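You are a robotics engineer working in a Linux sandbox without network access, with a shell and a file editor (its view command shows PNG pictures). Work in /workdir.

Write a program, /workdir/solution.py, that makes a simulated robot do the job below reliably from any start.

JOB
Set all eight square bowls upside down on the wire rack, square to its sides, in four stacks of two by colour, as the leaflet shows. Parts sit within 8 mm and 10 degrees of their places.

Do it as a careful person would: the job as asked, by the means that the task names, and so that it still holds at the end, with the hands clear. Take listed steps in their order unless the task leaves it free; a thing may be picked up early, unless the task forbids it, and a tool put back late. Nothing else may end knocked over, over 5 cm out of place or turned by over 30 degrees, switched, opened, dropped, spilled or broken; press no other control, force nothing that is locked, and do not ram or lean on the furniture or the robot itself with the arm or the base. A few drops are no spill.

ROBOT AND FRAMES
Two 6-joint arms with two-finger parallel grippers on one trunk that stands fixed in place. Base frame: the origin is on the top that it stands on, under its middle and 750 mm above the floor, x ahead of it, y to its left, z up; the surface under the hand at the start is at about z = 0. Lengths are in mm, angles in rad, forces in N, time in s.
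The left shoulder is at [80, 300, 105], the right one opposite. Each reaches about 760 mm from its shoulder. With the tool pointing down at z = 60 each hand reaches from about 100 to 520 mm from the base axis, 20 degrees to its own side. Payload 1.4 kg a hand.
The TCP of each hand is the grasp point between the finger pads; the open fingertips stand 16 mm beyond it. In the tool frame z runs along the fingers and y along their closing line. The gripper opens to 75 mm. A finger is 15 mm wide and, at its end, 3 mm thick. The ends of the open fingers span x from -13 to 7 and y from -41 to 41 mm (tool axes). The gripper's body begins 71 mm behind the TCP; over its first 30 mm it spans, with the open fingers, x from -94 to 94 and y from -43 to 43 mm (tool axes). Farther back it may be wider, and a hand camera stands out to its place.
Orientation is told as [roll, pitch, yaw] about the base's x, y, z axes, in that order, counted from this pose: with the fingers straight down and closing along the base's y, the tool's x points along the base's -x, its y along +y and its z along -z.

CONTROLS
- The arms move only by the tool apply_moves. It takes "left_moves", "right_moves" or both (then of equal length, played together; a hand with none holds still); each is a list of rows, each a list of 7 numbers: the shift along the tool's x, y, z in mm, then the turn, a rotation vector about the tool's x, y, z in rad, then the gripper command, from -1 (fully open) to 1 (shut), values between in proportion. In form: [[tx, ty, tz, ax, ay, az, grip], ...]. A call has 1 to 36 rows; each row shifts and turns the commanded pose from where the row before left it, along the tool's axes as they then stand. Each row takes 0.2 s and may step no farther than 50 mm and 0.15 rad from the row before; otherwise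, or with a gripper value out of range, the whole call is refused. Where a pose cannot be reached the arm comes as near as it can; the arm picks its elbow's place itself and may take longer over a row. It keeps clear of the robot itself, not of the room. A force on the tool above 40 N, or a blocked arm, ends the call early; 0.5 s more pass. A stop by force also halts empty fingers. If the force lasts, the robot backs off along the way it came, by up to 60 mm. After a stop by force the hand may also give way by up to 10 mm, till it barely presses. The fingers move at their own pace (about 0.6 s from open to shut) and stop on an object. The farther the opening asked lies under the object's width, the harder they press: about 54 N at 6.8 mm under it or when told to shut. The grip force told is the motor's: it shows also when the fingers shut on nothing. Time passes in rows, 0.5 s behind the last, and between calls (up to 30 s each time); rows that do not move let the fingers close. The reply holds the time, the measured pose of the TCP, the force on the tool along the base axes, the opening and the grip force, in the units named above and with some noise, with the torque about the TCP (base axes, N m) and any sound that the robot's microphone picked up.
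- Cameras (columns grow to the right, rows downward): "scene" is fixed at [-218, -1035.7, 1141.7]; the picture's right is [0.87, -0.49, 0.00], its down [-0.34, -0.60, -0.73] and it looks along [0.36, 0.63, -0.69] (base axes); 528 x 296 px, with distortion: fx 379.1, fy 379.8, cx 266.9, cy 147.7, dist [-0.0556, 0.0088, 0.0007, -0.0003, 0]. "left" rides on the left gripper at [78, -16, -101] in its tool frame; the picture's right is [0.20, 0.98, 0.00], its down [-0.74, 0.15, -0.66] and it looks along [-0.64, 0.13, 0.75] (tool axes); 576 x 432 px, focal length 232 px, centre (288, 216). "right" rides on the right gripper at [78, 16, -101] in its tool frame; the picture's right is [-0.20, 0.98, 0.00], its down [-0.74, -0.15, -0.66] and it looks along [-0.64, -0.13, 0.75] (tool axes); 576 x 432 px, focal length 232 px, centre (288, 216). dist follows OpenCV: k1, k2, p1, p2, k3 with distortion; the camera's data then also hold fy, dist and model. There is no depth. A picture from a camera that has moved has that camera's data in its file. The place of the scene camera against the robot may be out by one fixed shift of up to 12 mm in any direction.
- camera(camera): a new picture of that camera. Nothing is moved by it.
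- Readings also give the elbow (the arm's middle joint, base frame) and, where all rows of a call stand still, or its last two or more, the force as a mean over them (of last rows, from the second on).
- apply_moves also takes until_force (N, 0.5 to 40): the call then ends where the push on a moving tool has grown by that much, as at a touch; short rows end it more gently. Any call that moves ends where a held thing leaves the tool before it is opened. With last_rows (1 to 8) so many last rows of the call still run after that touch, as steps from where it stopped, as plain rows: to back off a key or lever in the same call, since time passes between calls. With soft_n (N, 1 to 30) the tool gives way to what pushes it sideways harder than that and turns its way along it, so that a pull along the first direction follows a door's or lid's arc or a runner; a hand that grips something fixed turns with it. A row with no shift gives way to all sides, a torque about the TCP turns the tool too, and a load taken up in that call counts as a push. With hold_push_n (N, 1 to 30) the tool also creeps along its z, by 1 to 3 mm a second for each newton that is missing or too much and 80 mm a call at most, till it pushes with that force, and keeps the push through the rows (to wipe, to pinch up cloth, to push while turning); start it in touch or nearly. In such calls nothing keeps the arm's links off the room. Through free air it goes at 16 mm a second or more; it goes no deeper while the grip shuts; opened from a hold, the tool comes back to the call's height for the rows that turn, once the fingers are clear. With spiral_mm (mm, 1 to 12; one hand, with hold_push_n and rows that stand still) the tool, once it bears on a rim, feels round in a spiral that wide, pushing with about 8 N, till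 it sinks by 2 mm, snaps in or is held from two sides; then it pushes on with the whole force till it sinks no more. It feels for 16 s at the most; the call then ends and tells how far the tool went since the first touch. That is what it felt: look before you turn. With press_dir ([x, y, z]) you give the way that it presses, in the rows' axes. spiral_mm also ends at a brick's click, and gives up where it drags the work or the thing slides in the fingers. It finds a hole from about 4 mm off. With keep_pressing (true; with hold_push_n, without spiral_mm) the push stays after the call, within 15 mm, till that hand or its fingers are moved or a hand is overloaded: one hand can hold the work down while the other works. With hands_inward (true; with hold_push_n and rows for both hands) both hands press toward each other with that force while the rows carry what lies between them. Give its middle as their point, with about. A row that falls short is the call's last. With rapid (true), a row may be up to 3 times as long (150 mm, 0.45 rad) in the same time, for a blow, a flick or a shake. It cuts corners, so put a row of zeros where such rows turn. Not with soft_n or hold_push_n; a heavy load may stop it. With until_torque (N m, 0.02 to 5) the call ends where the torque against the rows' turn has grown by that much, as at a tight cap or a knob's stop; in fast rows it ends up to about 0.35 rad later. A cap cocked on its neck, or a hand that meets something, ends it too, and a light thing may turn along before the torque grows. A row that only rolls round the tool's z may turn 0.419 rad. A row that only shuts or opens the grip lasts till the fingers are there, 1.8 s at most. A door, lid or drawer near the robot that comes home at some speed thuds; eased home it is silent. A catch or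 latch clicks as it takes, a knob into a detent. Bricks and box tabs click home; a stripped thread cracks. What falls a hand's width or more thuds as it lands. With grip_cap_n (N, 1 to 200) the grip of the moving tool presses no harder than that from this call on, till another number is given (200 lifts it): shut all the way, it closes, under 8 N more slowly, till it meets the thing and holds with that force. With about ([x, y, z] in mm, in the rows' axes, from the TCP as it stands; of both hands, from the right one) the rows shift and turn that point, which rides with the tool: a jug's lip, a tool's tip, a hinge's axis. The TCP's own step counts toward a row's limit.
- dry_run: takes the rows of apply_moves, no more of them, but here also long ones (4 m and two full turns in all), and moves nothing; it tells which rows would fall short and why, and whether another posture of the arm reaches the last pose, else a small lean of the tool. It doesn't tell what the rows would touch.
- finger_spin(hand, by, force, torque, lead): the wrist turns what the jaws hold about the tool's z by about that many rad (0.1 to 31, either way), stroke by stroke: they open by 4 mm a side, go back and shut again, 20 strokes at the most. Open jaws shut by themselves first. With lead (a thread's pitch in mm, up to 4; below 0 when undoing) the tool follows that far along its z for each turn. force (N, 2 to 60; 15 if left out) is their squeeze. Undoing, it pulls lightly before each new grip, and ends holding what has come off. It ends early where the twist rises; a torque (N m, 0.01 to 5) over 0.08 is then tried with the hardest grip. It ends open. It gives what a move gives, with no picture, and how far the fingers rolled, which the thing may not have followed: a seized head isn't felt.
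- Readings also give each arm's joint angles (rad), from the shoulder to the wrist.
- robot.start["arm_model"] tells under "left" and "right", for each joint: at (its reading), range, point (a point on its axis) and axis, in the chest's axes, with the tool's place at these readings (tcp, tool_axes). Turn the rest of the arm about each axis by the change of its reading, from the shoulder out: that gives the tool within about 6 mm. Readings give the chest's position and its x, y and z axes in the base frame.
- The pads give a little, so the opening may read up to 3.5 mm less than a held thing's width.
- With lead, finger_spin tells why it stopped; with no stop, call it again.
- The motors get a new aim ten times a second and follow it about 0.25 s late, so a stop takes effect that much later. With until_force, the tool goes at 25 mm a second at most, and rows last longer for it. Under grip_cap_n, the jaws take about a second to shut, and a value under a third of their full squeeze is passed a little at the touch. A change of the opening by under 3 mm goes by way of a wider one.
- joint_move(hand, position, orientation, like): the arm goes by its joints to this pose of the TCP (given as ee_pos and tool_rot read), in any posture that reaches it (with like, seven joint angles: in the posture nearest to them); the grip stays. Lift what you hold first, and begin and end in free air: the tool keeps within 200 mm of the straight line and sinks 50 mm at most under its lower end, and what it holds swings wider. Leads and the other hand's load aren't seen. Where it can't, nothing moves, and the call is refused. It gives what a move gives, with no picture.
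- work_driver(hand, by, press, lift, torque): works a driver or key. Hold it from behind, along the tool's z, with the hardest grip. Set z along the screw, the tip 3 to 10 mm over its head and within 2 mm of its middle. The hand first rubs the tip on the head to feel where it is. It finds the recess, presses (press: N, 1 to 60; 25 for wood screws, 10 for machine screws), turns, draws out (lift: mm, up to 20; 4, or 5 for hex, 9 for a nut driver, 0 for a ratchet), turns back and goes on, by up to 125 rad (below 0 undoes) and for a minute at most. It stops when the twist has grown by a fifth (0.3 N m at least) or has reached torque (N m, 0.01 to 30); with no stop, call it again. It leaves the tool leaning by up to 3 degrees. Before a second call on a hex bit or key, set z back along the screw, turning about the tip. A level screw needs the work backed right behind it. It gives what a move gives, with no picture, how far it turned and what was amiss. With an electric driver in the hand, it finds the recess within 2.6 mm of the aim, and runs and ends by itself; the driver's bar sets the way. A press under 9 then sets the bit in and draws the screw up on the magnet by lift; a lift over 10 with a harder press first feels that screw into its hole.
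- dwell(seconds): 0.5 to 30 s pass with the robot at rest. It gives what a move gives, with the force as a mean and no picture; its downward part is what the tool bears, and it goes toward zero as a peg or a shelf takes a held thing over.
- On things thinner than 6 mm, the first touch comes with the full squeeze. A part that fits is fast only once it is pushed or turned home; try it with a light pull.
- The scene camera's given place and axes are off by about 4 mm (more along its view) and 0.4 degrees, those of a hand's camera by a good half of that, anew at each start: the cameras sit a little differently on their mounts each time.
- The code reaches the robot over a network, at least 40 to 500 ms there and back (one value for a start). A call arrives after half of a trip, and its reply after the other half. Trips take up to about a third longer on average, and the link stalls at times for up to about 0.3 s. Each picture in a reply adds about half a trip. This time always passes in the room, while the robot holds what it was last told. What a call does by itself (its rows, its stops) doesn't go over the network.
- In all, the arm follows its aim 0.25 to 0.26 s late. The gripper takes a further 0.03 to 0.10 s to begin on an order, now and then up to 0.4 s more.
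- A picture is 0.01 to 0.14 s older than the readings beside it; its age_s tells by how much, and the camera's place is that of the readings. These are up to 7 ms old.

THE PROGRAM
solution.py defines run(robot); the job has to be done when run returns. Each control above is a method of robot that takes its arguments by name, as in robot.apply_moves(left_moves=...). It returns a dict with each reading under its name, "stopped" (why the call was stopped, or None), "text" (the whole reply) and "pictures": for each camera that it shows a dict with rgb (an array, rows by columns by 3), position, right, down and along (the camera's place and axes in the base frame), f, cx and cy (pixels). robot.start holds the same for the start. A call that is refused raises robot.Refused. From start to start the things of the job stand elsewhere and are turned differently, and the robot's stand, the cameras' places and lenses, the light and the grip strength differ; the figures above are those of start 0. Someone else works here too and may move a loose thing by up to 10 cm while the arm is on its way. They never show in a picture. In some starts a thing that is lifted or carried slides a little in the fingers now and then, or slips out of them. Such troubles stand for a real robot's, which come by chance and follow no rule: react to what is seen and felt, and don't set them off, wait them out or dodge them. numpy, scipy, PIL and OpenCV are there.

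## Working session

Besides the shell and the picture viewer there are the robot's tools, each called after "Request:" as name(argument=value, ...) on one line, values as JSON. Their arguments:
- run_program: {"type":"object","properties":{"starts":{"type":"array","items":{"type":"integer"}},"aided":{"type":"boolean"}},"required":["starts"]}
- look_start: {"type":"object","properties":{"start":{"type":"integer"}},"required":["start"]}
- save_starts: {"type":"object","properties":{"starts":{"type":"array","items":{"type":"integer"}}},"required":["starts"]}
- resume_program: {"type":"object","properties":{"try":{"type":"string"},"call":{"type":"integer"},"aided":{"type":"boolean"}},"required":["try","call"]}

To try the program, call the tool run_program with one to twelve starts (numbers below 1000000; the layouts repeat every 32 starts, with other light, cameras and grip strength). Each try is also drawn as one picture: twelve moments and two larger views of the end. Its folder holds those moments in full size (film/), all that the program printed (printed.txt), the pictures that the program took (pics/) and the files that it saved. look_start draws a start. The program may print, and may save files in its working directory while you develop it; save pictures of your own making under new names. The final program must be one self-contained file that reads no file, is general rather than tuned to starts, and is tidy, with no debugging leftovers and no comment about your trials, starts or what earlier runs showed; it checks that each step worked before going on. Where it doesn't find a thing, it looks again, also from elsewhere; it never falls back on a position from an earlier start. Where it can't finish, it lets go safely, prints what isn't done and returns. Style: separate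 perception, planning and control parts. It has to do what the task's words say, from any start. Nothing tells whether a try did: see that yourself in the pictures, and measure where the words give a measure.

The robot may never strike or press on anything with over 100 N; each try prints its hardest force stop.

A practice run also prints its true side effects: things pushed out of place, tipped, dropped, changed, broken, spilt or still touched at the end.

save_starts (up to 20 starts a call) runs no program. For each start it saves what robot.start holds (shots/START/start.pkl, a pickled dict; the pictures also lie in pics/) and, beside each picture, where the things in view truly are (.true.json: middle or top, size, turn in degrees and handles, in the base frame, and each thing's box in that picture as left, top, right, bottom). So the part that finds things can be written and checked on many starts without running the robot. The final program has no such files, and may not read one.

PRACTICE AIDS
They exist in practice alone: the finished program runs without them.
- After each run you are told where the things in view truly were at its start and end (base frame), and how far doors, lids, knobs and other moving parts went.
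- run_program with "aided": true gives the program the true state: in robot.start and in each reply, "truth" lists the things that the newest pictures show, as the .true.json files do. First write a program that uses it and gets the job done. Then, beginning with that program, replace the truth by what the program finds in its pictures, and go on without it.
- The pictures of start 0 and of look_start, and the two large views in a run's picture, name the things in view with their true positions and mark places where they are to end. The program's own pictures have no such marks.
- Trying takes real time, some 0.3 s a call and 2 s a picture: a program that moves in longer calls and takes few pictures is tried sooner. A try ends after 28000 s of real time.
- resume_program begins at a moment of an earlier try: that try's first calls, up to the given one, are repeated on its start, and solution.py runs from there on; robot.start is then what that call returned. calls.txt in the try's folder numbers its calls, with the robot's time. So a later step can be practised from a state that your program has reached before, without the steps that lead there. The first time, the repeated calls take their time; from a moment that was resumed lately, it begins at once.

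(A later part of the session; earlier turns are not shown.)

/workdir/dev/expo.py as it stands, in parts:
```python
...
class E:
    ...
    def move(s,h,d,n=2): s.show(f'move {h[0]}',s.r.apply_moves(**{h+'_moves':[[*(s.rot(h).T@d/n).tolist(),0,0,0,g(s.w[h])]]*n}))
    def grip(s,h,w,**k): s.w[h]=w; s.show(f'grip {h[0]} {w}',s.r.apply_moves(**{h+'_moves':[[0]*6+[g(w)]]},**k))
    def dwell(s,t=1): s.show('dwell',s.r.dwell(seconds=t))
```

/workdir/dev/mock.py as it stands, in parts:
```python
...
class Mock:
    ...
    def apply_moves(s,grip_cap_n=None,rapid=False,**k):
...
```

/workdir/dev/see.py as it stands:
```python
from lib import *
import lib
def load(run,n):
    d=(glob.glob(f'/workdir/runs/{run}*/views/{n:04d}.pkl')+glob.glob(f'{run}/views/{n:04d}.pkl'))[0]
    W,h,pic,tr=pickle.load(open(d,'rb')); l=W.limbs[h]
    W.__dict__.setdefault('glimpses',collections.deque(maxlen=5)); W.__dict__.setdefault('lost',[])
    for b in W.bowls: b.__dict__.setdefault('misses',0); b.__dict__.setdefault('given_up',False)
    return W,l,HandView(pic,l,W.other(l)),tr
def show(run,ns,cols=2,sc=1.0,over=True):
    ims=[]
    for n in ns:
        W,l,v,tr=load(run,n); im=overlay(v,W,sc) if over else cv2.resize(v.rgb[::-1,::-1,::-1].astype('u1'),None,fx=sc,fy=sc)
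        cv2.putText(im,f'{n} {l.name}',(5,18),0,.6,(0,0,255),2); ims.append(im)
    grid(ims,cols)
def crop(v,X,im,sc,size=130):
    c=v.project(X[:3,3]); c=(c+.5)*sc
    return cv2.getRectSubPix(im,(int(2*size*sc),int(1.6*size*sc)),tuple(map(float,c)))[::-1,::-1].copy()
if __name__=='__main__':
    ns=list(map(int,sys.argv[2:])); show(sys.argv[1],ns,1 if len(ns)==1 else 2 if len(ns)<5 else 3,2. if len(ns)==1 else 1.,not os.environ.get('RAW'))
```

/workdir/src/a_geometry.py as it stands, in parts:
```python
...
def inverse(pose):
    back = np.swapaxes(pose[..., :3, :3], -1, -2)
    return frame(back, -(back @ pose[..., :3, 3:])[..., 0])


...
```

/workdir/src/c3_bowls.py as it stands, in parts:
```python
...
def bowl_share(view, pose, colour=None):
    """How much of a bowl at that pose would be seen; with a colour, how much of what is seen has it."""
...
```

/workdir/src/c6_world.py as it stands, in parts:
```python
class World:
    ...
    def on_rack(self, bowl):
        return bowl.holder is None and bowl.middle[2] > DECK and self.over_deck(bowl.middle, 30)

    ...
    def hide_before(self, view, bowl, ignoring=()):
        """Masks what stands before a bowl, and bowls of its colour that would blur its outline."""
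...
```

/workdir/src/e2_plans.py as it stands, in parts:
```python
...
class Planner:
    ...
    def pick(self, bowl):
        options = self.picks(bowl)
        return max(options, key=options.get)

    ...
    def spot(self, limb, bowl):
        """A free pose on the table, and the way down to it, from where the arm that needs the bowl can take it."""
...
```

```bash
cd /workdir; sed -n '/^245 /,/^27[0-9] /p' runs/029_start6/trace.txt | cut -c1-190 | head -40; cat src/c1_view.py src/c3_bowls.py
```

```text
245  411.1   grip left 7.0 7.6 3.3 [2.5, 0.6, 0.0] 1.3s other 72.6
245  411.1 RIG 4 relax right 72.7 -> 72.6  jump 0.0
246  414.2 !! apply_moves 36.4 66.7 stopped in row 12 (right hand): the held thing left the tool; the comm []
246  414.2 PRINT the blue bowl has slipped from the right hand
246  414.2 PRINT stopped in row 12 (right hand): the held thing left the tool; the commanded pose is now the measured one
246  414.2 == recover
247  415.0   grip right 75.0 74.7 0.1 [1.3, 0.4, 1.8] 0.8s other 36.4
251  421.5 == inspect
253  423.5   rack left True 0.118 seen 0.73 [-0.2  0.6  1.4  0.5 -0.2  0.1] [377.16 -34.62   0.02]
253  423.5   trk left yellow True m 1.00 s 0.89 n1 est [-104.6  250.4   22.9] tilt 0 err [0.4 0.4 0.9] ttilt 0 0.0
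253  423.5   new left blue m 0.95 s 0.99 est [ 77.    5.2 172.1] tilt 179 err [-0.   1.2  0.1] ttilt 178 149.4
255  427.1   rack right True 0.122 seen 0.74 [-0.  -0.2  0.9 -0.2 -0.1  0.1] [377.05 -34.58   0.02]
255  427.1   trk right blue True m 0.96 s 1.00 n1 est [ 75.3   3.2 173.3] tilt 179 err [-1.7 -0.8  1.3] ttilt 178 149.4
255  427.1   trk right green True m 1.00 s 0.61 n1 est [-210.5 -148.    22. ] tilt 0 err [-1.5 -0.   0. ] ttilt 0 0.0
255  427.1 == take blue
258  434.9   trk right green True m 0.95 s 0.55 n1 est [ 97.6 288.6  23.7] tilt 1 err [-0.4  2.6  1.7] ttilt 0 0.0
258  434.9 PRINT the blue bowl is not seen where it was
258  434.9 == recover
259  436.1 == inspect
261  439.7   rack right True 0.124 seen 0.76 [ 0.6  0.4  1.   0.1  0.  -0.2] [376.84 -34.83   0.02]
261  439.7   trk right blue True m 0.89 s 0.92 n1 est [ 76.    2.8 171.8] tilt 180 err [-1.  -1.2 -0.2] ttilt 178 149.4
261  439.7   trk right green True m 1.00 s 0.77 n1 est [-209.4 -148.1   23.1] tilt 0 err [-0.4 -0.1  1.1] ttilt 0 0.0
261  439.7   trk right yellow True m 1.00 s 0.52 n1 est [-106.3  250.6   22.1] tilt 0 err [-1.3  0.6  0.1] ttilt 0 0.0
263  443.1   rack left True 0.101 seen 0.79 [-1.4  2.2 -0.4 -0.   0.   0.1] [376.7  -35.18   0.02]
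263  443.1   trk left blue True m 0.99 s 0.94 n1 est [ 75.9   5.5 172.7] tilt 179 err [-1.1  1.5  0.7] ttilt 178 149.4
263  443.1   trk left yellow True m 1.00 s 0.72 n1 est [-105.2  251.5   24.2] tilt 1 err [-0.2  1.5  2.2] ttilt 0 0.0
263  443.1   trk left green True m 1.00 s 0.71 n1 est [ 98.7 287.7  21.4] tilt 0 err [ 0.7  1.7 -0.6] ttilt 0 0.0
263  443.1 == take blue
266  449.9 PRINT the blue bowl is not seen where it was
266  449.9 == recover
267  450.9 == inspect
269  453.7   rack right True 0.111 seen 0.70 [ 0.5 -0.2 -0.2  0.1 -0.2 -0. ] [376.82 -35.11   0.02]
269  453.7   trk right blue True m 0.94 s 1.00 n1 est [ 76.6   2.3 172.9] tilt 179 err [-0.4 -1.7  0.9] ttilt 178 149.4
269  453.7   trk right yellow True m 0.98 s 0.77 n1 est [-104.7  250.    22.6] tilt 0 err [0.3 0.  0.6] ttilt 0 0.0
271  457.2   rack left True 0.109 seen 0.78 [-1.9  0.2 -0.2 -0.   0.2 -0. ] [376.81 -35.2    0.02]
# ----------------------------------------------------------------------------
# Perception
# ----------------------------------------------------------------------------

def chroma(rgb):
    """Colour as a point of the plane, grey at the origin, apart from brightness."""
    red, green, blue = rgb[..., 0], rgb[..., 1], rgb[..., 2]
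    top = np.maximum(np.maximum(red, green), blue) + 8
    return np.stack([(red - 0.5 * (green + blue)) / top, 0.866 * (green - blue) / top], -1)


def resemblance(chromas, shade):
    """How much of a shade chromas have, less what they stray from its hue."""
    aim = np.float32(shade) / np.float32(np.dot(shade, shade))
    along, across = chromas @ aim, np.abs(chromas @ np.array([-aim[1], aim[0]]))
    return along - 2.0 * np.maximum(across - 0.15, 0)


def sample(image, pixels):
    """Bilinear samples of an image at pixels of any shape."""
    flat = np.asarray(pixels, np.float32).reshape(-1, 2)
    grid = np.resize(flat, (len(flat) // 512 + 1, 512, 2))
    values = cv2.remap(image, grid, None, cv2.INTER_LINEAR, borderMode=cv2.BORDER_REPLICATE)
    return values.reshape((-1,) + image.shape[2:])[:len(flat)].reshape(np.shape(pixels)[:-1] + image.shape[2:])


class View:
    """A picture, freed of distortion, with the pose that was told for its camera."""

    def __init__(self, picture, white=None):
        self.focal = np.array([picture["f"], picture.get("fy", picture["f"])])
        self.middle = np.array([picture["cx"], picture["cy"]]) - 0.5
        self.rgb = np.asarray(picture["rgb"], np.float32)
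        if np.any(picture.get("dist", 0)):
            lens = np.array([[self.focal[0], 0, self.middle[0]], [0, self.focal[1], self.middle[1]], [0, 0, 1]])
            self.rgb = cv2.undistort(self.rgb, lens, np.array(picture["dist"], float))
        axes = np.array([picture["right"], picture["down"], picture["along"]]).T
        self.pose = frame(Rotation.from_matrix(axes).as_matrix(), picture["position"])
        self.size = np.array(self.rgb.shape[1::-1])
        self.hidden = np.zeros(self.rgb.shape[:2], np.uint8)
        self.white = self.find_white() if white is None else white
        self.soft = cv2.GaussianBlur(self.rgb, (0, 0), 0.7)
        self.shades = np.log(self.soft + 25)
        self.chroma = chroma(self.soft * (self.white.mean() / self.white).astype(np.float32))
        self._likeness = {}

    def find_white(self):
        """The colour of the bright, nearly grey things, chiefly the table."""
        pixels = self.rgb[::4, ::4].reshape(-1, 3)
        pixels = pixels[np.linalg.norm(chroma(pixels), axis=1) < 0.3]
        level = pixels.mean(axis=1)
        bright = pixels[(level >= np.percentile(level, 45)) & (level <= np.percentile(level, 92))]
        return np.maximum(np.median(bright, axis=0), 1.0)

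    def likeness(self, colour):
        """About 1 where the picture has that bowl colour (or "any"), and 0 where it is grey or has another."""
        if not self._likeness:
            raw = np.array([np.max([resemblance(self.chroma, shade) for shade in shades], axis=0)
                            for shades in COLOURS.values()])
            self._likeness = dict(zip(COLOURS, np.clip(raw - 2 * (raw.max(axis=0) - raw), -0.2, 0.9)), any=raw.max(axis=0))
        return self._likeness[colour]

    def project(self, points):
        """Pixels of points that are given in the camera's frame."""
        return points[..., :2] / np.maximum(points[..., 2:], 1.0) * self.focal + self.middle

    def rays(self, pixels):
        flat = (np.asarray(pixels, float) - self.middle) / self.focal
        return np.concatenate([flat, np.ones_like(flat[..., :1])], -1)

    def shows(self, pixels, border=3):
        """Which pixels lie in the picture and behind no known thing."""
        inside = ((pixels >= border) & (pixels <= self.size - 1 - border)).all(axis=-1)
        cells = np.clip(np.round(pixels), 0, self.size - 1).astype(int)
        return inside & (self.hidden[cells[..., 1], cells[..., 0]] == 0)

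    def covered(self, bodies, grow=0):
        """Mask of convex bodies, each a set of points in the camera's frame."""
        mask = np.zeros_like(self.hidden)
        for points in bodies:
            points = points[points[:, 2] > 8]
            if len(points) >= 3:
                pixels = np.clip(self.project(points), -4000, 4000)
                cv2.fillConvexPoly(mask, cv2.convexHull(np.round(pixels * 8).astype(np.int32)), 1, shift=3)
        if grow:
            mask = cv2.dilate(mask, cv2.getStructuringElement(cv2.MORPH_ELLIPSE, (2 * grow + 1, 2 * grow + 1)))
        return mask

    def normal_slopes(self, pose, points, normals):
        """How many pixels points move along their normals for a step of the body's pose."""
        seen = carry(pose, points)
        scaled = normals * self.focal / seen[:, 2:]
        pull = np.c_[scaled, -(scaled * seen[:, :2]).sum(axis=1) / seen[:, 2]] @ pose[:3, :3]
        return np.c_[pull, np.cross(points, pull)]


class Fit:
    """A body's pose in a camera's frame, its doubt, how much of the body was seen and how well it matched."""

    def __init__(self, pose, pose_doubt, seen, matched):
        self.pose, self.doubt, self.seen, self.matched = pose, pose_doubt, seen, matched

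    def surprises(self, expected, expected_doubt):
        step = step_between(expected, self.pose)
        return step @ np.linalg.solve(expected_doubt + self.doubt, step) > 20


def robust_step(slopes, gaps, weights, scale, pull, information):
    """Gauss-Newton step that closes the gaps, ignores stray ones and heeds a prior."""
    step = np.zeros(len(pull))
    for _ in range(4):
        trust = weights / (1 + ((gaps - slopes @ step) / scale) ** 2) ** 2
        normal = slopes.T @ (slopes * trust[:, None]) + information
        step = np.linalg.solve(normal, slopes.T @ (trust * gaps) + information @ pull)
    return step, normal


def refine_edges(view, pixels, normals):
    """Offsets along the normals to where the colour is halfway between its two sides."""
    offsets = np.arange(-3, 3.01, 0.5)
    colours = sample(view.rgb, pixels[:, None] + offsets[:, None] * normals[:, None])
    inner, outer = colours[:, :2].mean(axis=1), colours[:, -2:].mean(axis=1)
    change = inner - outer
    share = ((colours - outer[:, None]) * change[:, None]).sum(-1) / ((change ** 2).sum(-1)[:, None] + 1)
    return 0.5 * (np.clip(share, 0, 1).sum(axis=1) - len(offsets) / 2)
EDGE_LOSS = 0.45


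def bowl_outline(view, pose, count=120, shape=BOWL_SHAPE):
    """Evenly spaced points of a bowl's outline: on the bowl, as pixels, and their outward normals."""
    pixels = view.project(carry(pose, shape))
    hull = cv2.convexHull(pixels.astype(np.float32), returnPoints=False)[:, 0]
    after = np.roll(hull, -1)
    sides = pixels[after] - pixels[hull]
    lengths = np.maximum(np.linalg.norm(sides, axis=1), 1e-6)
    ends = np.cumsum(lengths)
    marks = (np.arange(count) + 0.5) * ends[-1] / count
    k = np.searchsorted(ends, marks)
    share = (1 - (ends[k] - marks) / lengths[k])[:, None]
    points = shape[hull[k]] * (1 - share) + shape[after[k]] * share
    return points, view.project(carry(pose, points)), unit(np.c_[sides[k, 1], -sides[k, 0]])


def bowl_share(view, pose, colour=None):
    """How much of a bowl at that pose would be seen; with a colour, how much of what is seen has it."""
    if pose[2, 3] < 55:
        return 0.0
    _, pixels, _ = bowl_outline(view, pose, 40)
    middle = pixels.mean(axis=0)
    pixels = middle + np.array([0.4, 0.7, 0.9])[:, None, None] * (pixels - middle)
    seen = view.shows(pixels)
    if colour is None:
        return seen.mean()
    return (seen & (sample(view.likeness(colour), pixels) > 0.3)).sum() / max(seen.sum(), 1)


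def find_bowl_edges(view, colour, pixels, normals, reach):
    """Along each normal, the offset at which a colour ends for good, and how far that can be trusted.

    Glare whitens parts of a bowl, so close by it is the sharp edge at or beyond the colour's end that counts.
    """
    offsets = np.arange(-reach - 3, reach + 3.01)
    spots = pixels[:, None] + offsets[:, None] * normals[:, None]
    clear = view.shows(spots)
    ahead = np.maximum.accumulate((sample(view.likeness(colour), spots) * clear)[:, ::-1], axis=1)[:, ::-1]
    falls = ahead[:, 1:-5] - ahead[:, 5:-1]
    strength = np.minimum(falls / 0.4, 1.5) * (falls > 0.16) * (ahead[:, 1:-5] > 0.35)
    if reach <= 4:
        shades = sample(view.shades, spots)
        edges = np.linalg.norm(shades[:, 2:-4] - shades[:, 4:-2], axis=-1)
        glare = (shades[:, 1:-5].mean(axis=-1) > np.log(view.white.mean())) & (ahead[:, 5:-1] < 0.35) & (edges > 0.3)
        strength = np.maximum(strength, 0.8 * glare) * edges / (edges + 0.15)
    strength *= clear[:, :-6] & clear[:, 3:-3] & clear[:, 6:]
    offsets = offsets[3:-3]
    best = np.argmax(strength * (1 - 0.4 * (offsets / reach) ** 2), axis=1)
    gaps = offsets[best]
    if reach <= 4:
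        gaps = gaps + np.clip(refine_edges(view, pixels + gaps[:, None] * normals, normals), -1, 1) + EDGE_LOSS
    return gaps, np.minimum(2 * strength[np.arange(len(best)), best], 1)


def fit_bowl(view, colour, guess, guess_doubt, shape=BOWL_SHAPE):
    """Moves a guessed bowl, or a nested pair, until its outline lies on the edge of its colour."""
    information = np.linalg.inv(guess_doubt)
    pose, widest = guess, np.clip(24 * view.focal[0] / np.linalg.norm(guess[:3, 3]), 6, 24)
    for reach in np.r_[np.geomspace(widest, 3, 6).round(), 3, 2, 2]:
        points, pixels, normals = bowl_outline(view, pose, shape=shape)
        gaps, trust = find_bowl_edges(view, colour, pixels, normals, reach)
        noise = max(0.7, reach / 3.0)
        step, normal = robust_step(view.normal_slopes(pose, points, normals), gaps, trust * 0.5 / noise ** 2,
                                   1.5 * noise, step_between(pose, guess), information)
        pose = stepped(pose, step)
    seen = view.shows(pixels + 4 * normals) & view.shows(pixels - 4 * normals)
    matched = (seen & (trust > 0.4) & (np.abs(gaps) < 1.5)).sum() / max(seen.sum(), 1)
    return Fit(pose, np.linalg.inv(normal), seen.mean(), matched)


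def find_patches(view, colour, taken):
    """Middles of the patches of a colour that lie outside a mask, the largest first."""
    patches = cv2.morphologyEx((view.likeness(colour) > 0.4).astype(np.uint8), cv2.MORPH_CLOSE, np.ones((5, 5)))
    depth = cv2.distanceTransform(np.pad(patches & (taken == 0), 1), cv2.DIST_L2, 5)[1:-1, 1:-1]
    found = []
    while depth.max() > 5 and len(found) < 6:
        radius, pixel = depth.max(), np.unravel_index(depth.argmax(), depth.shape)[::-1]
        found.append(np.array(pixel, float))
        cv2.circle(depth, tuple(map(int, pixel)), int(2 * radius), 0, -1)
    return found
```

```bash
cd /workdir; for r in 022_start1 022_start3 022_start4 022_start6 029_start0 029_start7; do echo $r; grep -E "inhand.*'w', 7[0-9]" runs/$r/trace.txt | sed -E "s/.*trk (left|right) ([a-z]+) (True|False|None) m ([0-9.]+).*'inhand', (\[[^]]*\]), 'w', ([0-9.]+).*/\1 \2 \4 \5 \6/" | sort -s -k1,1 ; done; cat src/c2_fingers.py; cat dev/expo.py
```

```text
022_start1
left pink 0.96 [-0.9, -0.1, 0.4, -1.1, -0.6, -0.4] 73.2
left yellow 0.94 [-1.9, -1.4, -0.1, -1.5, -0.2, 1.8] 73.0
left pink 0.89 [0.2, -0.4, -0.2, -1.7, -3.2, -1.0] 73.0
left yellow 0.96 [0.7, -0.5, -0.9, -2.0, -3.4, -0.6] 73.0
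right blue 0.86 [-2.2, 0.7, 1.0, -0.2, 0.5, -2.2] 72.9
right green 0.99 [-1.3, 0.3, 0.5, 0.3, 0.1, -1.0] 73.1
right blue 0.78 [1.4, 0.5, -0.6, -0.3, -1.8, -3.7] 73.2
right green 1.00 [-1.4, 0.8, 1.0, 1.5, -0.8, -0.8] 73.4
022_start3
left pink 0.89 [-1.1, 0.0, 0.6, -0.7, -1.1, -0.6] 73.0
left pink 0.84 [-1.2, 0.3, 0.7, -0.1, -1.3, -0.4] 72.9
left yellow 0.99 [-2.1, 0.4, 0.4, 2.2, 0.2, 1.5] 72.7
left pink 0.84 [-2.1, 0.6, -1.7, 0.2, -1.2, -0.3] 71.1
left yellow 0.94 [-3.3, 0.8, 3.3, 1.6, -0.1, -0.4] 73.2
right blue 0.81 [-3.0, -0.1, -0.9, 0.1, -1.8, 0.5] 71.9
right blue 0.65 [0.0, 0.0, 0.0, 0.0, 0.0, 0.0] 72.9
right blue 0.79 [2.7, -0.7, -4.3, -1.5, 1.0, -2.4] 72.9
right blue 0.81 [2.6, -1.0, -3.0, -2.5, -0.1, -1.9] 72.9
right green 0.94 [-1.1, -0.5, -3.1, -1.3, -2.3, -0.3] 71.8
right blue 0.67 [0.0, 0.0, 0.0, 0.0, 0.0, 0.0] 73.1
right green 0.89 [-3.2, -0.6, -0.6, -0.3, 0.4, 1.7] 72.1
022_start4
left pink 0.95 [-0.3, -0.4, -0.0, -1.2, -2.3, 0.4] 73.4
left yellow 0.94 [-1.7, -0.2, 0.4, -0.0, 0.1, 0.7] 73.1
left pink 0.97 [-0.9, 0.9, -2.1, 0.8, -3.1, -0.9] 71.4
left yellow 1.00 [-0.7, -0.0, -0.3, -0.9, -1.1, -0.8] 73.1
right blue 0.96 [-1.8, 1.1, 0.5, 2.6, -1.7, -0.3] 73.0
right green 1.00 [-2.2, 0.3, 2.2, -0.6, -0.5, -1.3] 73.2
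right blue 0.79 [-0.8, 0.1, 0.7, 3.2, -3.0, 2.4] 73.1
right green 0.99 [-2.0, 1.1, 2.3, 0.7, -0.9, -2.3] 73.1
right green 0.96 [-2.2, -0.2, 1.9, -0.9, -0.5, -0.7] 72.8
right green 0.91 [-3.7, -0.6, -0.2, -0.3, -4.1, 1.6] 71.2
right green 1.00 [-0.8, 0.6, 0.1, 0.6, -0.5, -0.7] 73.3
022_start6
left pink 1.00 [-1.3, -0.0, -1.7, 0.2, -0.6, 0.4] 72.4
left yellow 0.98 [-3.0, 0.3, 0.4, 1.4, -0.5, 0.5] 72.7
right blue 0.86 [-1.8, 0.2, -2.6, 0.9, -0.8, 1.0] 71.9
right green 0.95 [-2.5, 0.2, -1.1, 1.4, -0.8, 1.3] 72.0
right blue 0.77 [-3.1, -0.5, -3.8, 0.6, 3.2, 2.4] 71.1
right blue 0.90 [-2.4, -0.7, 1.3, -0.5, 0.3, 2.0] 73.3
right blue 0.94 [-2.4, -0.5, 1.3, -1.2, -0.1, 0.4] 73.2
right blue 0.88 [2.2, -0.2, -1.8, -0.8, -0.6, -0.1] 73.1
right blue 0.85 [-0.4, -0.3, 0.4, -2.0, -1.1, -1.7] 73.3
right blue 0.77 [-2.3, 0.2, -1.9, -1.0, 1.1, -2.9] 71.6
right blue 0.96 [-0.7, -0.0, -2.0, 0.1, -0.3, 0.4] 72.3
029_start0
right blue 0.87 [-1.9, 0.6, 0.8, 1.1, 0.4, -0.9] 72.8
029_start7
left pink 0.95 [-2.2, 0.5, 2.0, 0.2, -1.9, -0.5] 73.1
right blue 0.93 [-1.9, 0.2, 0.6, 0.0, 1.0, -0.5] 73.1
right blue 0.96 [-1.4, 0.3, -0.0, 1.5, -1.7, 0.5] 73.3
right blue 0.89 [-1.4, -0.1, 0.4, -0.0, -0.7, -0.1] 73.3
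def finger_outline(view, tool, opening):
    """Points on the edges of both fingers that the hand's camera sees, with pixels and normals."""
    points, ahead = [], []
    for side in (1, -1):
        tip = finger_corners(opening, side, FINGER[:1, 0])[0]
        lines = [finger_corners(opening, side, np.linspace(13.5, -26, 25))[:, 0],
                 finger_corners(opening, side, np.linspace(13.5, -42, 31))[:, 2],
                 np.linspace(tip[0], tip[1], 7)[1:]]
        points += [line[:-1] for line in lines]
        ahead += [line[1:] for line in lines]
    points = np.vstack(points)
    pixels = view.project(carry(tool, points))
    along = unit(view.project(carry(tool, np.vstack(ahead))) - pixels)
    return points, pixels, np.c_[along[:, 1], -along[:, 0]]


def find_camera_mount(view, told_tool, opening):
    """The camera's true pose in the tool frame, from where its picture shows the open fingers."""
    told = inverse(view.pose) @ told_tool

    def contrast(spots, normals):
        return np.linalg.norm(sample(view.shades, spots + normals) - sample(view.shades, spots - normals), axis=-1)

    _, pixels, normals = finger_outline(view, told, opening)
    shifts = lattice(range(-16, 17, 2), range(-16, 17, 2))
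    best = shifts[np.minimum(contrast(pixels + shifts[:, None], 2 * normals), 1.5).mean(axis=1).argmax()]
    error = np.r_[told[:3, :3].T @ np.r_[0.55 * best, 0], 0, 0, 0]
    for reach in (7, 6, 5, 4, 3, 3, 3, 2, 2, 2):
        tool = stepped(told, error)
        points, pixels, normals = finger_outline(view, tool, opening)
        offsets = np.arange(-reach, reach + 0.1, 0.5)
        strength = contrast(pixels[:, None] + offsets[:, None] * normals[:, None], normals[:, None])
        gaps = offsets[strength.argmax(axis=1)]
        gaps += np.clip(refine_edges(view, pixels + gaps[:, None] * normals, normals), -1, 1)
        found = strength.max(axis=1) > 0.25
        error += robust_step(view.normal_slopes(tool, points, normals), gaps, 4.0 * found, max(0.6, reach / 2.5),
                             -error, np.linalg.inv(doubt(2.5, 0.3)))[0]
    return inverse(stepped(told, error * (np.mean(found & (np.abs(gaps) < 1)) > 0.5)))
import numpy as np
from scipy.spatial.transform import Rotation
def g(w): return 1-2*w/75
class E:
    def __init__(s,robot,taker='right'):
        s.r=robot; s.t=taker; s.g='left' if taker=='right' else 'right'; s.w={s.t:67,s.g:0}; s.last=robot.start; s.p0=None; s.show('start',robot.start)
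    def show(s,t,r):
        s.last=r; p=np.array([r[s.g+'_ee_pos'],r[s.t+'_ee_pos']]); s.p0=p if s.p0 is None else s.p0
        print(t,'G',r[s.g+'_grip_width'],r[s.g+'_contact_force'],(p-s.p0)[0].round(1),'T',r[s.t+'_grip_width'],r[s.t+'_grasp_force'],r[s.t+'_contact_force'],(p-s.p0)[1].round(1),(r['stopped'] or '')[:50])
    def rot(s,h): return Rotation.from_euler('xyz',s.last[h+'_tool_rot']).as_matrix()@np.diag([-1,1,-1])
    def move(s,h,d,n=2): s.show(f'move {h[0]}',s.r.apply_moves(**{h+'_moves':[[*(s.rot(h).T@d/n).tolist(),0,0,0,g(s.w[h])]]*n}))
    def grip(s,h,w,**k): s.w[h]=w; s.show(f'grip {h[0]} {w}',s.r.apply_moves(**{h+'_moves':[[0]*6+[g(w)]]},**k))
    def dwell(s,t=1): s.show('dwell',s.r.dwell(seconds=t))
```

```bash
cd /workdir
cat > solution.py <<'X'
import sys; sys.path.insert(0,'/workdir/dev')
from expo import *
def run(robot):
    e=E(robot)
    for cap in (25,12,6,3,1.5,1):
        e.grip('left',0,grip_cap_n=cap); print(cap,e.last['left_grasp_force'])
    e.dwell(2)
    e.grip('left',7,grip_cap_n=200); e.dwell(2)
X
```

```text
(no output)
```

Request:
resume_program(try="029_start6", call=70, aided=true)

```text
start 6: the program ran to its end; ended at 163 s after 9 calls; force stops 0; side effects: blue bowl is still touched; picture: runs/030_start6/film.png
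truly, at the start (base frame, mm): square bowl middle [276.0, 212.0, 22.0], turned -72.0 degrees; square bowl middle [433.0, -455.0, 22.0], turned -70.0 degrees; square bowl middle [261.0, 415.0, 22.0], turned -10.0 degrees; square bowl middle [374.0, -318.0, 22.0], turned 17.0 degrees; square bowl middle [479.0, 248.0, 22.0], turned -78.0 degrees; square bowl middle [172.0, -186.0, 22.0], turned -42.0 degrees; square bowl middle [466.0, 430.0, 22.0], turned 179.0 degrees; square bowl middle [291.0, -480.0, 22.0], turned 1.0 degrees; bowl leaflet middle [618.0, -416.0, 133.0], turned -90.0 degrees; wire rack middle [383.0, -38.0, 86.0], turned -90.0 degrees
truly, at the end (base frame, mm): square bowl middle [276.0, 212.0, 22.0], turned -72.0 degrees; square bowl middle [433.0, -455.0, 22.0], turned -70.0 degrees; square bowl middle [261.0, 415.0, 22.0], turned -10.0 degrees; square bowl middle [374.0, -318.0, 22.0], turned 17.0 degrees; square bowl middle [479.0, 248.0, 22.0], turned -78.0 degrees; square bowl middle [172.0, -186.0, 22.0], turned -42.0 degrees; square bowl middle [433.0, -93.0, 223.0], turned 134.0 degrees; square bowl middle [291.0, -480.0, 22.0], turned 1.0 degrees; wire rack middle [383.0, -38.0, 86.0], turned -90.0 degrees; bowl leaflet middle [618.0, -416.0, 133.0], turned -90.0 degrees
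start G 2.1 [-1.5, 1.1, -0.4] [0. 0. 0.] T 72.8 47.8 [1.7, -1.4, 0.0] [0. 0. 0.] 
grip l 0 G 2.5 [-1.7, 1.9, 1.4] [-0.1 -0.1 -0.1] T 72.7 47.6 [2.6, -1.7, 0.0] [0. 0. 0.] 
25 26.6
grip l 0 G 3.1 [-2.7, 2.3, 1.1] [ 0.2  0.1 -0.2] T 72.7 48.0 [1.9, -2.0, -0.2] [ 0.1 -0.1  0. ] 
12 10.8
grip l 0 G 3.1 [-2.7, 1.7, 1.4] [ 0.   0.  -0.1] T 72.6 46.9 [2.1, -1.2, 0.7] [ 0.1 -0.2  0.1] 
6 5.6
grip l 0 G 3.1 [-1.7, 1.4, 0.6] [ 0.   0.  -0.2] T 72.6 46.9 [1.9, -0.8, 0.0] [ 0.1 -0.2  0.1] 
3 5.8
grip l 0 G 3.1 [-0.9, 1.3, 0.0] [ 0.  -0.1 -0.2] T 72.6 47.2 [2.7, -1.9, 0.1] [ 0.2 -0.3  0.1] 
1.5 4.5
grip l 0 G 3.1 [-0.4, 1.8, -0.7] [ 0.   0.  -0.1] T 72.5 46.9 [1.9, -1.8, 0.1] [ 0.2 -0.3  0.1] 
1 5.1
dwell G 3.1 [-2.9, 3.9, 2.6] [ 0.1 -0.1 -0.3] T 72.5 46.5 [1.4, -1.2, -0.5] [ 0.2 -0.4  0.2] 
grip l 7 G 6.2 [-1.3, 1.7, 2.3] [0.  0.  0.1] T 72.2 45.8 [2.0, 0.3, -0.4] [ 0.2 -0.3  0.2] 
dwell G 6.2 [-1.5, 1.9, 1.2] [-0.1 -0.1  0.1] T 72.2 46.1 [1.1, -1.5, 0.1] [ 0.1 -0.2  0.2]
```

```bash
cd /workdir; cat > solution.py <<'X'
import sys; sys.path.insert(0,'/workdir/dev')
from expo import *
def run(robot):
    e=E(robot)
    e.grip('left',0,grip_cap_n=5)
    e.grip('left',36); e.dwell(2)
    e.move('right',np.array([0,0,-10.]),2); e.move('right',np.array([0,0,10.]),2); e.dwell(5)
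    print(e.last['clock'])
X
```

```text
(no output)
```

Request:
resume_program(try="029_start6", call=70, aided=true)

```text
start 6: the program ran to its end; ended at 162 s after 6 calls; force stops 0; side effects: blue bowl is still touched; picture: runs/031_start6/film.png
truly, at the start (base frame, mm): square bowl middle [276.0, 212.0, 22.0], turned -72.0 degrees; square bowl middle [433.0, -455.0, 22.0], turned -70.0 degrees; square bowl middle [261.0, 415.0, 22.0], turned -10.0 degrees; square bowl middle [374.0, -318.0, 22.0], turned 17.0 degrees; square bowl middle [479.0, 248.0, 22.0], turned -78.0 degrees; square bowl middle [172.0, -186.0, 22.0], turned -42.0 degrees; square bowl middle [466.0, 430.0, 22.0], turned 179.0 degrees; square bowl middle [291.0, -480.0, 22.0], turned 1.0 degrees; bowl leaflet middle [618.0, -416.0, 133.0], turned -90.0 degrees; wire rack middle [383.0, -38.0, 86.0], turned -90.0 degrees
truly, at the end (base frame, mm): square bowl middle [276.0, 212.0, 22.0], turned -72.0 degrees; square bowl middle [433.0, -455.0, 22.0], turned -70.0 degrees; square bowl middle [261.0, 415.0, 22.0], turned -10.0 degrees; square bowl middle [374.0, -318.0, 22.0], turned 17.0 degrees; square bowl middle [479.0, 248.0, 22.0], turned -78.0 degrees; square bowl middle [172.0, -186.0, 22.0], turned -42.0 degrees; square bowl middle [412.0, -100.0, 178.0], turned -12.0 degrees; square bowl middle [291.0, -480.0, 22.0], turned 1.0 degrees; wire rack middle [383.0, -38.0, 86.0], turned -90.0 degrees; bowl leaflet middle [618.0, -416.0, 133.0], turned -90.0 degrees
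start G 2.1 [-1.5, 1.1, -0.4] [0. 0. 0.] T 72.8 47.8 [1.7, -1.4, 0.0] [0. 0. 0.] 
grip l 0 G 2.9 [-1.7, 2.1, 1.3] [-0.1 -0.1 -0.2] T 72.7 47.5 [2.6, -1.9, 0.0] [ 0.1 -0.1  0. ] 
grip l 36 G 36.2 [-0.6, 0.6, 0.0] [0.3 0.4 0.2] T 67.4 0.0 [0.6, -0.4, 0.5] [ 0.4 -0.5 -0.1] stopped in row 1 (right hand): the held thing left
dwell G 36.2 [-1.0, 0.1, 0.2] [0.3 0.4 0.2] T 67.1 0.1 [-0.6, -0.9, 0.4] [ 0.3 -0.5 -0.1] 
move r G 36.2 [-0.3, 1.4, 0.2] [0.3 0.4 0.2] T 67.4 0.1 [2.9, -0.9, 2.8] [ 0.1 -0.6 -6.2] 
move r G 36.2 [-0.5, -0.4, 0.8] [0.3 0.4 0.2] T 67.4 0.1 [-3.6, 1.0, -3.4] [-0.3 -0.9 -3.5] 
dwell G 36.2 [0.8, -0.7, 0.8] [0.3 0.4 0.2] T 67.4 0.1 [-3.3, 0.7, -2.0] [-0.1 -0.9 -3. ] 
162.3
```

```bash
cd /workdir; cat > solution.py <<'X'
import sys; sys.path.insert(0,'/workdir/dev')
from expo import *
def run(robot):
    e=E(robot)
    e.grip('left',0,grip_cap_n=5)
    e.grip('right',67,grip_cap_n=20)
    e.grip('left',36); e.dwell(2)
    e.move('right',np.array([0,0,-10.]),2); e.move('right',np.array([0,0,10.]),2); e.dwell(5)
    print(e.last['clock'])
X
```

```text
(no output)
```

Request:
resume_program(try="029_start6", call=70, aided=true)

```text
start 6: the program ran to its end; ended at 163 s after 7 calls; force stops 0; side effects: blue bowl is still touched; picture: runs/032_start6/film.png
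truly, at the start (base frame, mm): square bowl middle [276.0, 212.0, 22.0], turned -72.0 degrees; square bowl middle [433.0, -455.0, 22.0], turned -70.0 degrees; square bowl middle [261.0, 415.0, 22.0], turned -10.0 degrees; square bowl middle [374.0, -318.0, 22.0], turned 17.0 degrees; square bowl middle [479.0, 248.0, 22.0], turned -78.0 degrees; square bowl middle [172.0, -186.0, 22.0], turned -42.0 degrees; square bowl middle [466.0, 430.0, 22.0], turned 179.0 degrees; square bowl middle [291.0, -480.0, 22.0], turned 1.0 degrees; bowl leaflet middle [618.0, -416.0, 133.0], turned -90.0 degrees; wire rack middle [383.0, -38.0, 86.0], turned -90.0 degrees
truly, at the end (base frame, mm): square bowl middle [276.0, 212.0, 22.0], turned -72.0 degrees; square bowl middle [433.0, -455.0, 22.0], turned -70.0 degrees; square bowl middle [261.0, 415.0, 22.0], turned -10.0 degrees; square bowl middle [374.0, -318.0, 22.0], turned 17.0 degrees; square bowl middle [479.0, 248.0, 22.0], turned -78.0 degrees; square bowl middle [172.0, -186.0, 22.0], turned -42.0 degrees; square bowl middle [419.0, -89.0, 181.0], turned -29.0 degrees; square bowl middle [291.0, -480.0, 22.0], turned 1.0 degrees; wire rack middle [383.0, -38.0, 86.0], turned -90.0 degrees; bowl leaflet middle [618.0, -416.0, 133.0], turned -90.0 degrees
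start G 2.1 [-1.5, 1.1, -0.4] [0. 0. 0.] T 72.8 47.8 [1.7, -1.4, 0.0] [0. 0. 0.] 
grip l 0 G 2.9 [-1.7, 2.1, 1.3] [-0.1 -0.1 -0.2] T 72.7 47.5 [2.6, -1.9, 0.0] [ 0.1 -0.1  0. ] 
grip r 67 G 2.9 [-2.2, 2.1, 1.1] [ 0.  -0.1 -0.2] T 72.8 20.0 [1.4, -1.2, 0.3] [ 0.2 -0.2 -0.1] 
grip l 36 G 36.0 [0.7, -1.0, -0.4] [0.3 0.4 0. ] T 71.6 0.2 [6.6, -1.4, 1.4] [ 0.9 -1.5  0. ] stopped in row 1 (right hand): the held thing left
dwell G 36.0 [0.7, 0.2, 0.2] [ 0.4  0.4 -0.1] T 67.0 0.0 [0.1, 0.0, 0.2] [ 0.5 -0.5  0.1] 
move r G 36.0 [0.2, -0.2, 0.3] [ 0.4  0.4 -0.1] T 67.0 0.1 [1.5, -0.7, 2.8] [ 0.5 -0.7 -5.7] 
move r G 36.0 [-0.5, -0.1, 0.3] [ 0.4  0.4 -0.1] T 67.0 0.1 [-3.9, 0.8, -2.7] [-0.1 -1.  -3.4] 
dwell G 36.0 [-0.1, 1.3, 0.6] [ 0.4  0.4 -0.1] T 67.0 0.0 [-2.6, 0.6, -3.1] [ 0.1 -0.9 -2.9] 
163.1
```

```bash
cd /workdir; cat > solution.py <<'X'
import sys; sys.path.insert(0,'/workdir/dev')
from expo import *
def run(robot):
    e=E(robot)
    for cap in (25,12,6,3,1.5,1):
        e.r.apply_moves(left_moves=[[0]*6+[1]],grip_cap_n=cap)
    e.dwell(2)
    e.grip('left',7,grip_cap_n=200); e.dwell(2)
    e.grip('left',11);e.grip('left',16);e.grip('left',36); e.dwell(2)
    e.move('right',np.array([0,0,-10.]),2); e.move('right',np.array([0,0,10.]),2); e.dwell(5)
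X
```

```text
(no output)
```

Request:
resume_program(try="029_start6", call=70, aided=true)

```text
start 6: the program ran to its end; ended at 176 s after 16 calls; force stops 0; side effects: blue bowl is still touched; picture: runs/033_start6/film.png
truly, at the start (base frame, mm): square bowl middle [276.0, 212.0, 22.0], turned -72.0 degrees; square bowl middle [433.0, -455.0, 22.0], turned -70.0 degrees; square bowl middle [261.0, 415.0, 22.0], turned -10.0 degrees; square bowl middle [374.0, -318.0, 22.0], turned 17.0 degrees; square bowl middle [479.0, 248.0, 22.0], turned -78.0 degrees; square bowl middle [172.0, -186.0, 22.0], turned -42.0 degrees; square bowl middle [466.0, 430.0, 22.0], turned 179.0 degrees; square bowl middle [291.0, -480.0, 22.0], turned 1.0 degrees; bowl leaflet middle [618.0, -416.0, 133.0], turned -90.0 degrees; wire rack middle [383.0, -38.0, 86.0], turned -90.0 degrees
truly, at the end (base frame, mm): square bowl middle [276.0, 212.0, 22.0], turned -72.0 degrees; square bowl middle [433.0, -455.0, 22.0], turned -70.0 degrees; square bowl middle [261.0, 415.0, 22.0], turned -10.0 degrees; square bowl middle [374.0, -318.0, 22.0], turned 17.0 degrees; square bowl middle [479.0, 248.0, 22.0], turned -78.0 degrees; square bowl middle [172.0, -186.0, 22.0], turned -42.0 degrees; square bowl middle [432.0, -91.0, 219.0], turned 134.0 degrees; square bowl middle [291.0, -480.0, 22.0], turned 1.0 degrees; wire rack middle [383.0, -38.0, 86.0], turned -90.0 degrees; bowl leaflet middle [618.0, -416.0, 133.0], turned -90.0 degrees
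start G 2.1 [-1.5, 1.1, -0.4] [0. 0. 0.] T 72.8 47.8 [1.7, -1.4, 0.0] [0. 0. 0.] 
dwell G 3.1 [-2.9, 3.9, 2.6] [ 0.1 -0.1 -0.3] T 72.5 46.5 [1.4, -1.2, -0.5] [ 0.2 -0.4  0.2] 
grip l 7 G 6.2 [-1.3, 1.7, 2.3] [0.  0.  0.1] T 72.2 45.8 [2.0, 0.3, -0.4] [ 0.2 -0.3  0.2] 
dwell G 6.2 [-1.5, 1.9, 1.2] [-0.1 -0.1  0.1] T 72.2 46.1 [1.1, -1.5, 0.1] [ 0.1 -0.2  0.2] 
grip l 11 G 11.3 [-1.5, 2.3, 0.6] [-0.2  0.1  0.6] T 72.2 45.7 [1.1, -1.2, 0.6] [ 0.1 -0.1  0.2] 
grip l 16 G 16.1 [-1.2, 1.1, -0.1] [-0.4 -0.1  0.6] T 72.2 45.8 [0.6, -1.6, -0.4] [ 0.  -0.1  0.2] 
grip l 36 G 36.1 [-1.0, -0.2, -0.6] [-0.2  0.1  0.6] T 72.2 45.6 [1.7, -1.8, -0.4] [ 0.  -0.1  0.2] 
dwell G 36.1 [-0.6, 1.5, 0.0] [-0.2  0.1  0.7] T 72.2 46.5 [1.4, -0.8, -1.0] [-0.1  0.   0.2] 
move r G 36.1 [-1.2, 1.1, 0.5] [-0.1  0.1  0.7] T 72.2 45.4 [3.3, -1.1, 1.3] [-1.1  0.6 -8.3] 
move r G 36.1 [-1.8, 1.3, -1.1] [-0.1  0.   0.8] T 72.2 45.7 [-1.9, 0.7, -0.1] [-1.2  0.9 -4.5] 
dwell G 36.1 [-0.9, 1.7, 0.4] [-0.1  0.   0.8] T 72.1 45.2 [-1.6, 0.0, 0.3] [-1.1  1.2 -4.1]
```

```bash
cd /workdir; cat > solution.py <<'X'
import sys; sys.path.insert(0,'/workdir/dev')
from expo import *
def run(robot):
    e=E(robot)
    e.grip('left',0,grip_cap_n=5)
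    e.grip('right',75); e.grip('right',67)
    e.grip('left',36); e.dwell(2)
    e.move('right',np.array([0,0,-10.]),2); e.dwell(5)
X
```

```text
(no output)
```

Request:
resume_program(try="029_start6", call=70, aided=true)

```text
start 6: the program ran to its end; ended at 163 s after 7 calls; force stops 0; side effects: blue bowl is still touched; picture: runs/034_start6/film.png
truly, at the start (base frame, mm): square bowl middle [276.0, 212.0, 22.0], turned -72.0 degrees; square bowl middle [433.0, -455.0, 22.0], turned -70.0 degrees; square bowl middle [261.0, 415.0, 22.0], turned -10.0 degrees; square bowl middle [374.0, -318.0, 22.0], turned 17.0 degrees; square bowl middle [479.0, 248.0, 22.0], turned -78.0 degrees; square bowl middle [172.0, -186.0, 22.0], turned -42.0 degrees; square bowl middle [466.0, 430.0, 22.0], turned 179.0 degrees; square bowl middle [291.0, -480.0, 22.0], turned 1.0 degrees; bowl leaflet middle [618.0, -416.0, 133.0], turned -90.0 degrees; wire rack middle [383.0, -38.0, 86.0], turned -90.0 degrees
truly, at the end (base frame, mm): square bowl middle [276.0, 212.0, 22.0], turned -72.0 degrees; square bowl middle [433.0, -455.0, 22.0], turned -70.0 degrees; square bowl middle [261.0, 415.0, 22.0], turned -10.0 degrees; square bowl middle [374.0, -318.0, 22.0], turned 17.0 degrees; square bowl middle [479.0, 248.0, 22.0], turned -78.0 degrees; square bowl middle [172.0, -186.0, 22.0], turned -42.0 degrees; square bowl middle [431.0, -92.0, 215.0], turned 134.0 degrees; square bowl middle [291.0, -480.0, 22.0], turned 1.0 degrees; wire rack middle [383.0, -38.0, 86.0], turned -90.0 degrees; bowl leaflet middle [618.0, -416.0, 133.0], turned -90.0 degrees
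start G 2.1 [-1.5, 1.1, -0.4] [0. 0. 0.] T 72.8 47.8 [1.7, -1.4, 0.0] [0. 0. 0.] 
grip l 0 G 2.9 [-1.7, 2.1, 1.3] [-0.1 -0.1 -0.2] T 72.7 47.5 [2.6, -1.9, 0.0] [ 0.1 -0.1  0. ] 
grip r 75 G 2.9 [-2.0, 1.6, 1.1] [-0.1 -0.1 -0.2] T 74.8 0.1 [1.3, -0.8, 0.2] [ 0.1 -0.1  0. ] 
grip r 67 G 2.9 [-2.6, 1.9, 1.7] [ 0.1  0.  -0.2] T 72.2 48.2 [4.5, -2.4, 1.9] [ 0.2 -0.2  0.1] 
grip l 36 G 36.0 [-2.1, 1.1, 0.4] [ 0.1  0.  -0.1] T 71.6 47.3 [3.3, -0.7, 0.5] [ 0.2 -0.2  0. ] 
dwell G 36.0 [-1.1, 1.8, 1.3] [ 0.  -0.1 -0.1] T 71.6 46.9 [3.4, -2.2, 1.7] [0.1 0.  0. ] 
move r G 36.0 [-1.4, 1.4, 1.3] [ 0.  -0.1 -0.1] T 71.6 46.9 [2.7, -1.2, 2.2] [-1.  -0.1 -7.7] 
dwell G 36.0 [-1.7, 1.1, 1.2] [ 0.  -0.3  0. ] T 71.6 46.6 [3.0, -1.6, 0.2] [-1.2  0.1 -8. ]
```

```bash
cd /workdir
cat src/e1_space.py; cd dev; python why.py 029_start6:258:blue 029_start6:266:blue; python - <<'X'
from see import *
W,l,v,tr=load('029_start6',258); b=[b for b in W.bowls if b.colour=='blue' and W.on_rack(b)][0]
W.hide_before(v,b); g=inverse(v.pose)@b.pose; print(bowl_share(v,g),bowl_share(v,g,'any'),bowl_share(v,g,'blue'),b.support,l.name)
f=W.fit(v,b,W.LYING+W.NUDGED); print(f.seen,f.matched)
X
```

```text
# ----------------------------------------------------------------------------
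# Planning
# ----------------------------------------------------------------------------

WORKSPACE = np.array([(-160, -720), (700, 720)])
TRUNK_RADIUS = 55.0
LEAFLET_LEAN, LEAFLET_HEIGHT = 0.35, 300.0
RESTS = {hand: np.array([(side * swing, -0.35, 1.5, 1.2, 0, 0) for swing in (0, 0.6, 1.2)])
         for hand, side in zip(HANDS, (1, -1))}
BOWL_BALLS = np.c_[lattice((-24, 0, 24), (-24, 0, 24), [3]), [25.0] * 9]


def box_distance(points, low, high):
    beyond = np.maximum(np.asarray(low) - points, points - np.asarray(high))
    return np.linalg.norm(np.maximum(beyond, 0), axis=-1) + np.minimum(beyond.max(axis=-1), 0)


def ball_distance(points, middles, radii):
    squares = (points ** 2).sum(-1)[..., None] - 2 * points @ np.swapaxes(middles, -1, -2) \
        + (middles ** 2).sum(-1)[..., None, :]
    return (np.sqrt(np.maximum(squares, 0)) - radii).min(axis=-1)


def gap_between(balls, others):
    """The least distance between two sets of middles and radii."""
    return (ball_distance(balls[0], *others) - balls[1]).min(axis=-1)


def efforts(poses):
    """The lengths of the steps along tool poses, in rows at an easy pace."""
    distances, angles = apart(poses[..., :-1, :, :], poses[..., 1:, :, :])
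    return np.maximum(distances / 36, angles / 6.3)


def bowl_distance(points, pose):
    """About how far points are from a bowl, taken as solid."""
    x, y, z = np.moveaxis(carry(inverse(pose), points), -1, 0)
    out = np.cbrt(np.abs(x * x * x) + np.abs(y * y * y)) - np.clip(42 + 0.35 * z, 33, 48)
    up = np.abs(z) - BOWL_HEIGHT / 2
    return np.hypot(np.maximum(out, 0), np.maximum(up, 0)) + np.minimum(np.maximum(out, up), 0)


def rack_distance(points, pose):
    """How far points are from the rack, with the room under its deck taken as solid."""
    points = np.abs(carry(inverse(pose), points))
    return np.minimum(box_distance(points, (-999, -999, -999), (*RACK_HALF, RACK_BARS[2, 1, 2])),
                      box_distance(points, RACK_BARS[0, 0] * [1, 1, 0] - [0, 3, 0], RACK_BARS[0, 1]))


def hand_load(limb, opening, load=None):
    """Balls that cover a hand, and a bowl at that pose in it."""
    balls = hand_balls(limb.name, opening)
    return balls if load is None else np.vstack([balls, np.c_[carry(load, BOWL_BALLS[:, :3]), BOWL_BALLS[:, 3]]])


class Space:
    """The room that one arm has. Bowls that it is to ignore are left out; the other arm would stand aside."""

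    def __init__(self, world, limb, on_hand, ignoring=(), floor=0.0):
        self.model, self.on_hand, self.rack = limb.model, on_hand, world.rack
        self.floor = floor if world.rack is not None else RACK_BARS[0, 1, 2]
        bowls = [bowl for bowl in world.bowls if bowl not in ignoring and bowl.holder is not limb]
        self.bowls = [bowl.pose for bowl in bowls if bowl.pose[2, 3] + BOWL_HEIGHT / 2 > floor]
        other = world.other(limb)
        joints = RESTS[other.name][-1] if other in ignoring else other.joints
        middles, radii = other.model.balls(joints, hand_load(other, other.width))
        self.balls = np.vstack([other.model.base - [0, 0, 30], middles]), np.r_[70, radii]
        # The leaflet stands behind the things of the job, so the arms keep to the near side of them.
        far = world.rack_guess[0, 3] + (40 if world.rack is None else RACK_HALF[0])
        self.far = [max([far] + [bowl.pose[0, 3] + 50 for bowl in world.bowls
                                 if bowl.holder is None and side * bowl.pose[1, 3] > 0]) + 15 for side in (1, -1)]

    def distance(self, points):
        """How far points are from the nearest thing above the floor."""
        x, y, z = np.moveaxis(points, -1, 0)
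        behind = np.where(y > 0, *self.far) + LEAFLET_LEAN * np.minimum(z, LEAFLET_HEIGHT) - x
        gaps = [np.maximum(behind, z - LEAFLET_HEIGHT), np.hypot(x, y) - TRUNK_RADIUS,
                -box_distance(points[..., :2], *WORKSPACE), ball_distance(points, *self.balls)]
        gaps += [bowl_distance(points, pose) for pose in self.bowls]
        if self.rack is not None:
            gaps.append(rack_distance(points, self.rack))
        return np.min(gaps, axis=0)

    def room(self, joints):
        """For each posture, the least gap in mm between the arm and anything else."""
        middles, radii = self.model.balls(np.nan_to_num(joints), self.on_hand)
        floor = self.floor * (np.arange(len(radii)) >= 2)
        gap = (np.minimum(self.distance(middles), middles[..., 2] - floor) - radii).min(axis=-1)
        hand, base = middles[..., ARM_BALLS:, :], self.model.base
        for own, radius in ((base - [0, 0, 30], 50), (middles[..., :1, :], 30), (middles[..., 1:2, :], 30)):
            gap = np.minimum(gap, (np.linalg.norm(hand - own, axis=-1) - radii[ARM_BALLS:]).min(axis=-1) - radius)
        wrist = middles[..., ARM_BALLS - 1, :2] - base[:2]
        ahead = wrist[..., 0] * np.cos(joints[..., 0]) + wrist[..., 1] * np.sin(joints[..., 0])
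        return np.nan_to_num(np.minimum(gap, ahead - 55), nan=-100.0)

    def ease(self, tools, least_room=3.0):
        """For rows of tool poses, how easily the arm takes all of them: about 1 at best, under 0 if it cannot."""
        joints = self.model.joints(tools)
        slack = self.model.slack(joints).min(axis=-1)
        room = np.full(slack.shape, -100.0)
        room[slack > 0.05] = self.room(joints[slack > 0.05]).min(axis=-1)
        shares = np.minimum([(slack - 0.05) / 0.2, (room - least_room) / 25], 1.5)
        return np.where(shares.min(axis=0) > 0, 0.8 * np.minimum(shares.min(axis=0), 1) + 0.15 * shares.mean(axis=0), -9)

    def route(self, start, goal, random, margin=35.0):
        """Postures that lead from start to goal with as much room as can be had, and the room that they lack."""
        low, high = self.model.low + 0.06, self.model.high - 0.06
        shares = np.linspace(0, 1, 28)[:, None]
        bows = np.sin(np.pi * shares * [1, 2, 3]) / [1, 2, 3]
        direct = start + shares * (goal - start)
        ends = self.room(np.array([start, goal]))
        wanted = np.minimum(margin, np.minimum(ends[0] + 250 * shares, ends[1] + 250 * (1 - shares)))[:, 0]

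        def judge(bends):
            paths = np.clip(direct + bows @ bends, np.minimum(low, direct), np.maximum(high, direct))
            lack = np.maximum(wanted - self.room(paths), 0)
            length = np.linalg.norm(np.diff(paths, axis=-2) * [3, 3, 2, 1, 1, 0.6], axis=-1).sum(-1)
            return length + 0.02 * (lack ** 2).mean(-1) + 0.1 * lack.max(-1), lack.max(-1), paths

        best, width = np.zeros((3, 6)), np.full((3, 6), 0.4)
        for trial in range(14):
            if (trial == 0 or trial > 3) and judge(best)[1] < 4:
                break
            bends = np.concatenate([best[None], best + width * random.standard_normal((60, 3, 6))])
            elite = bends[np.argsort(judge(bends)[0])[:8]]
            best, width = elite[0], 0.5 * width + 0.45 * elite.std(axis=0)
        _, lack, path = judge(best)
        return path, max(lack, 12 - ends[1])
0.425 1.0 1.0 149.4 right
0.45 1.0
```

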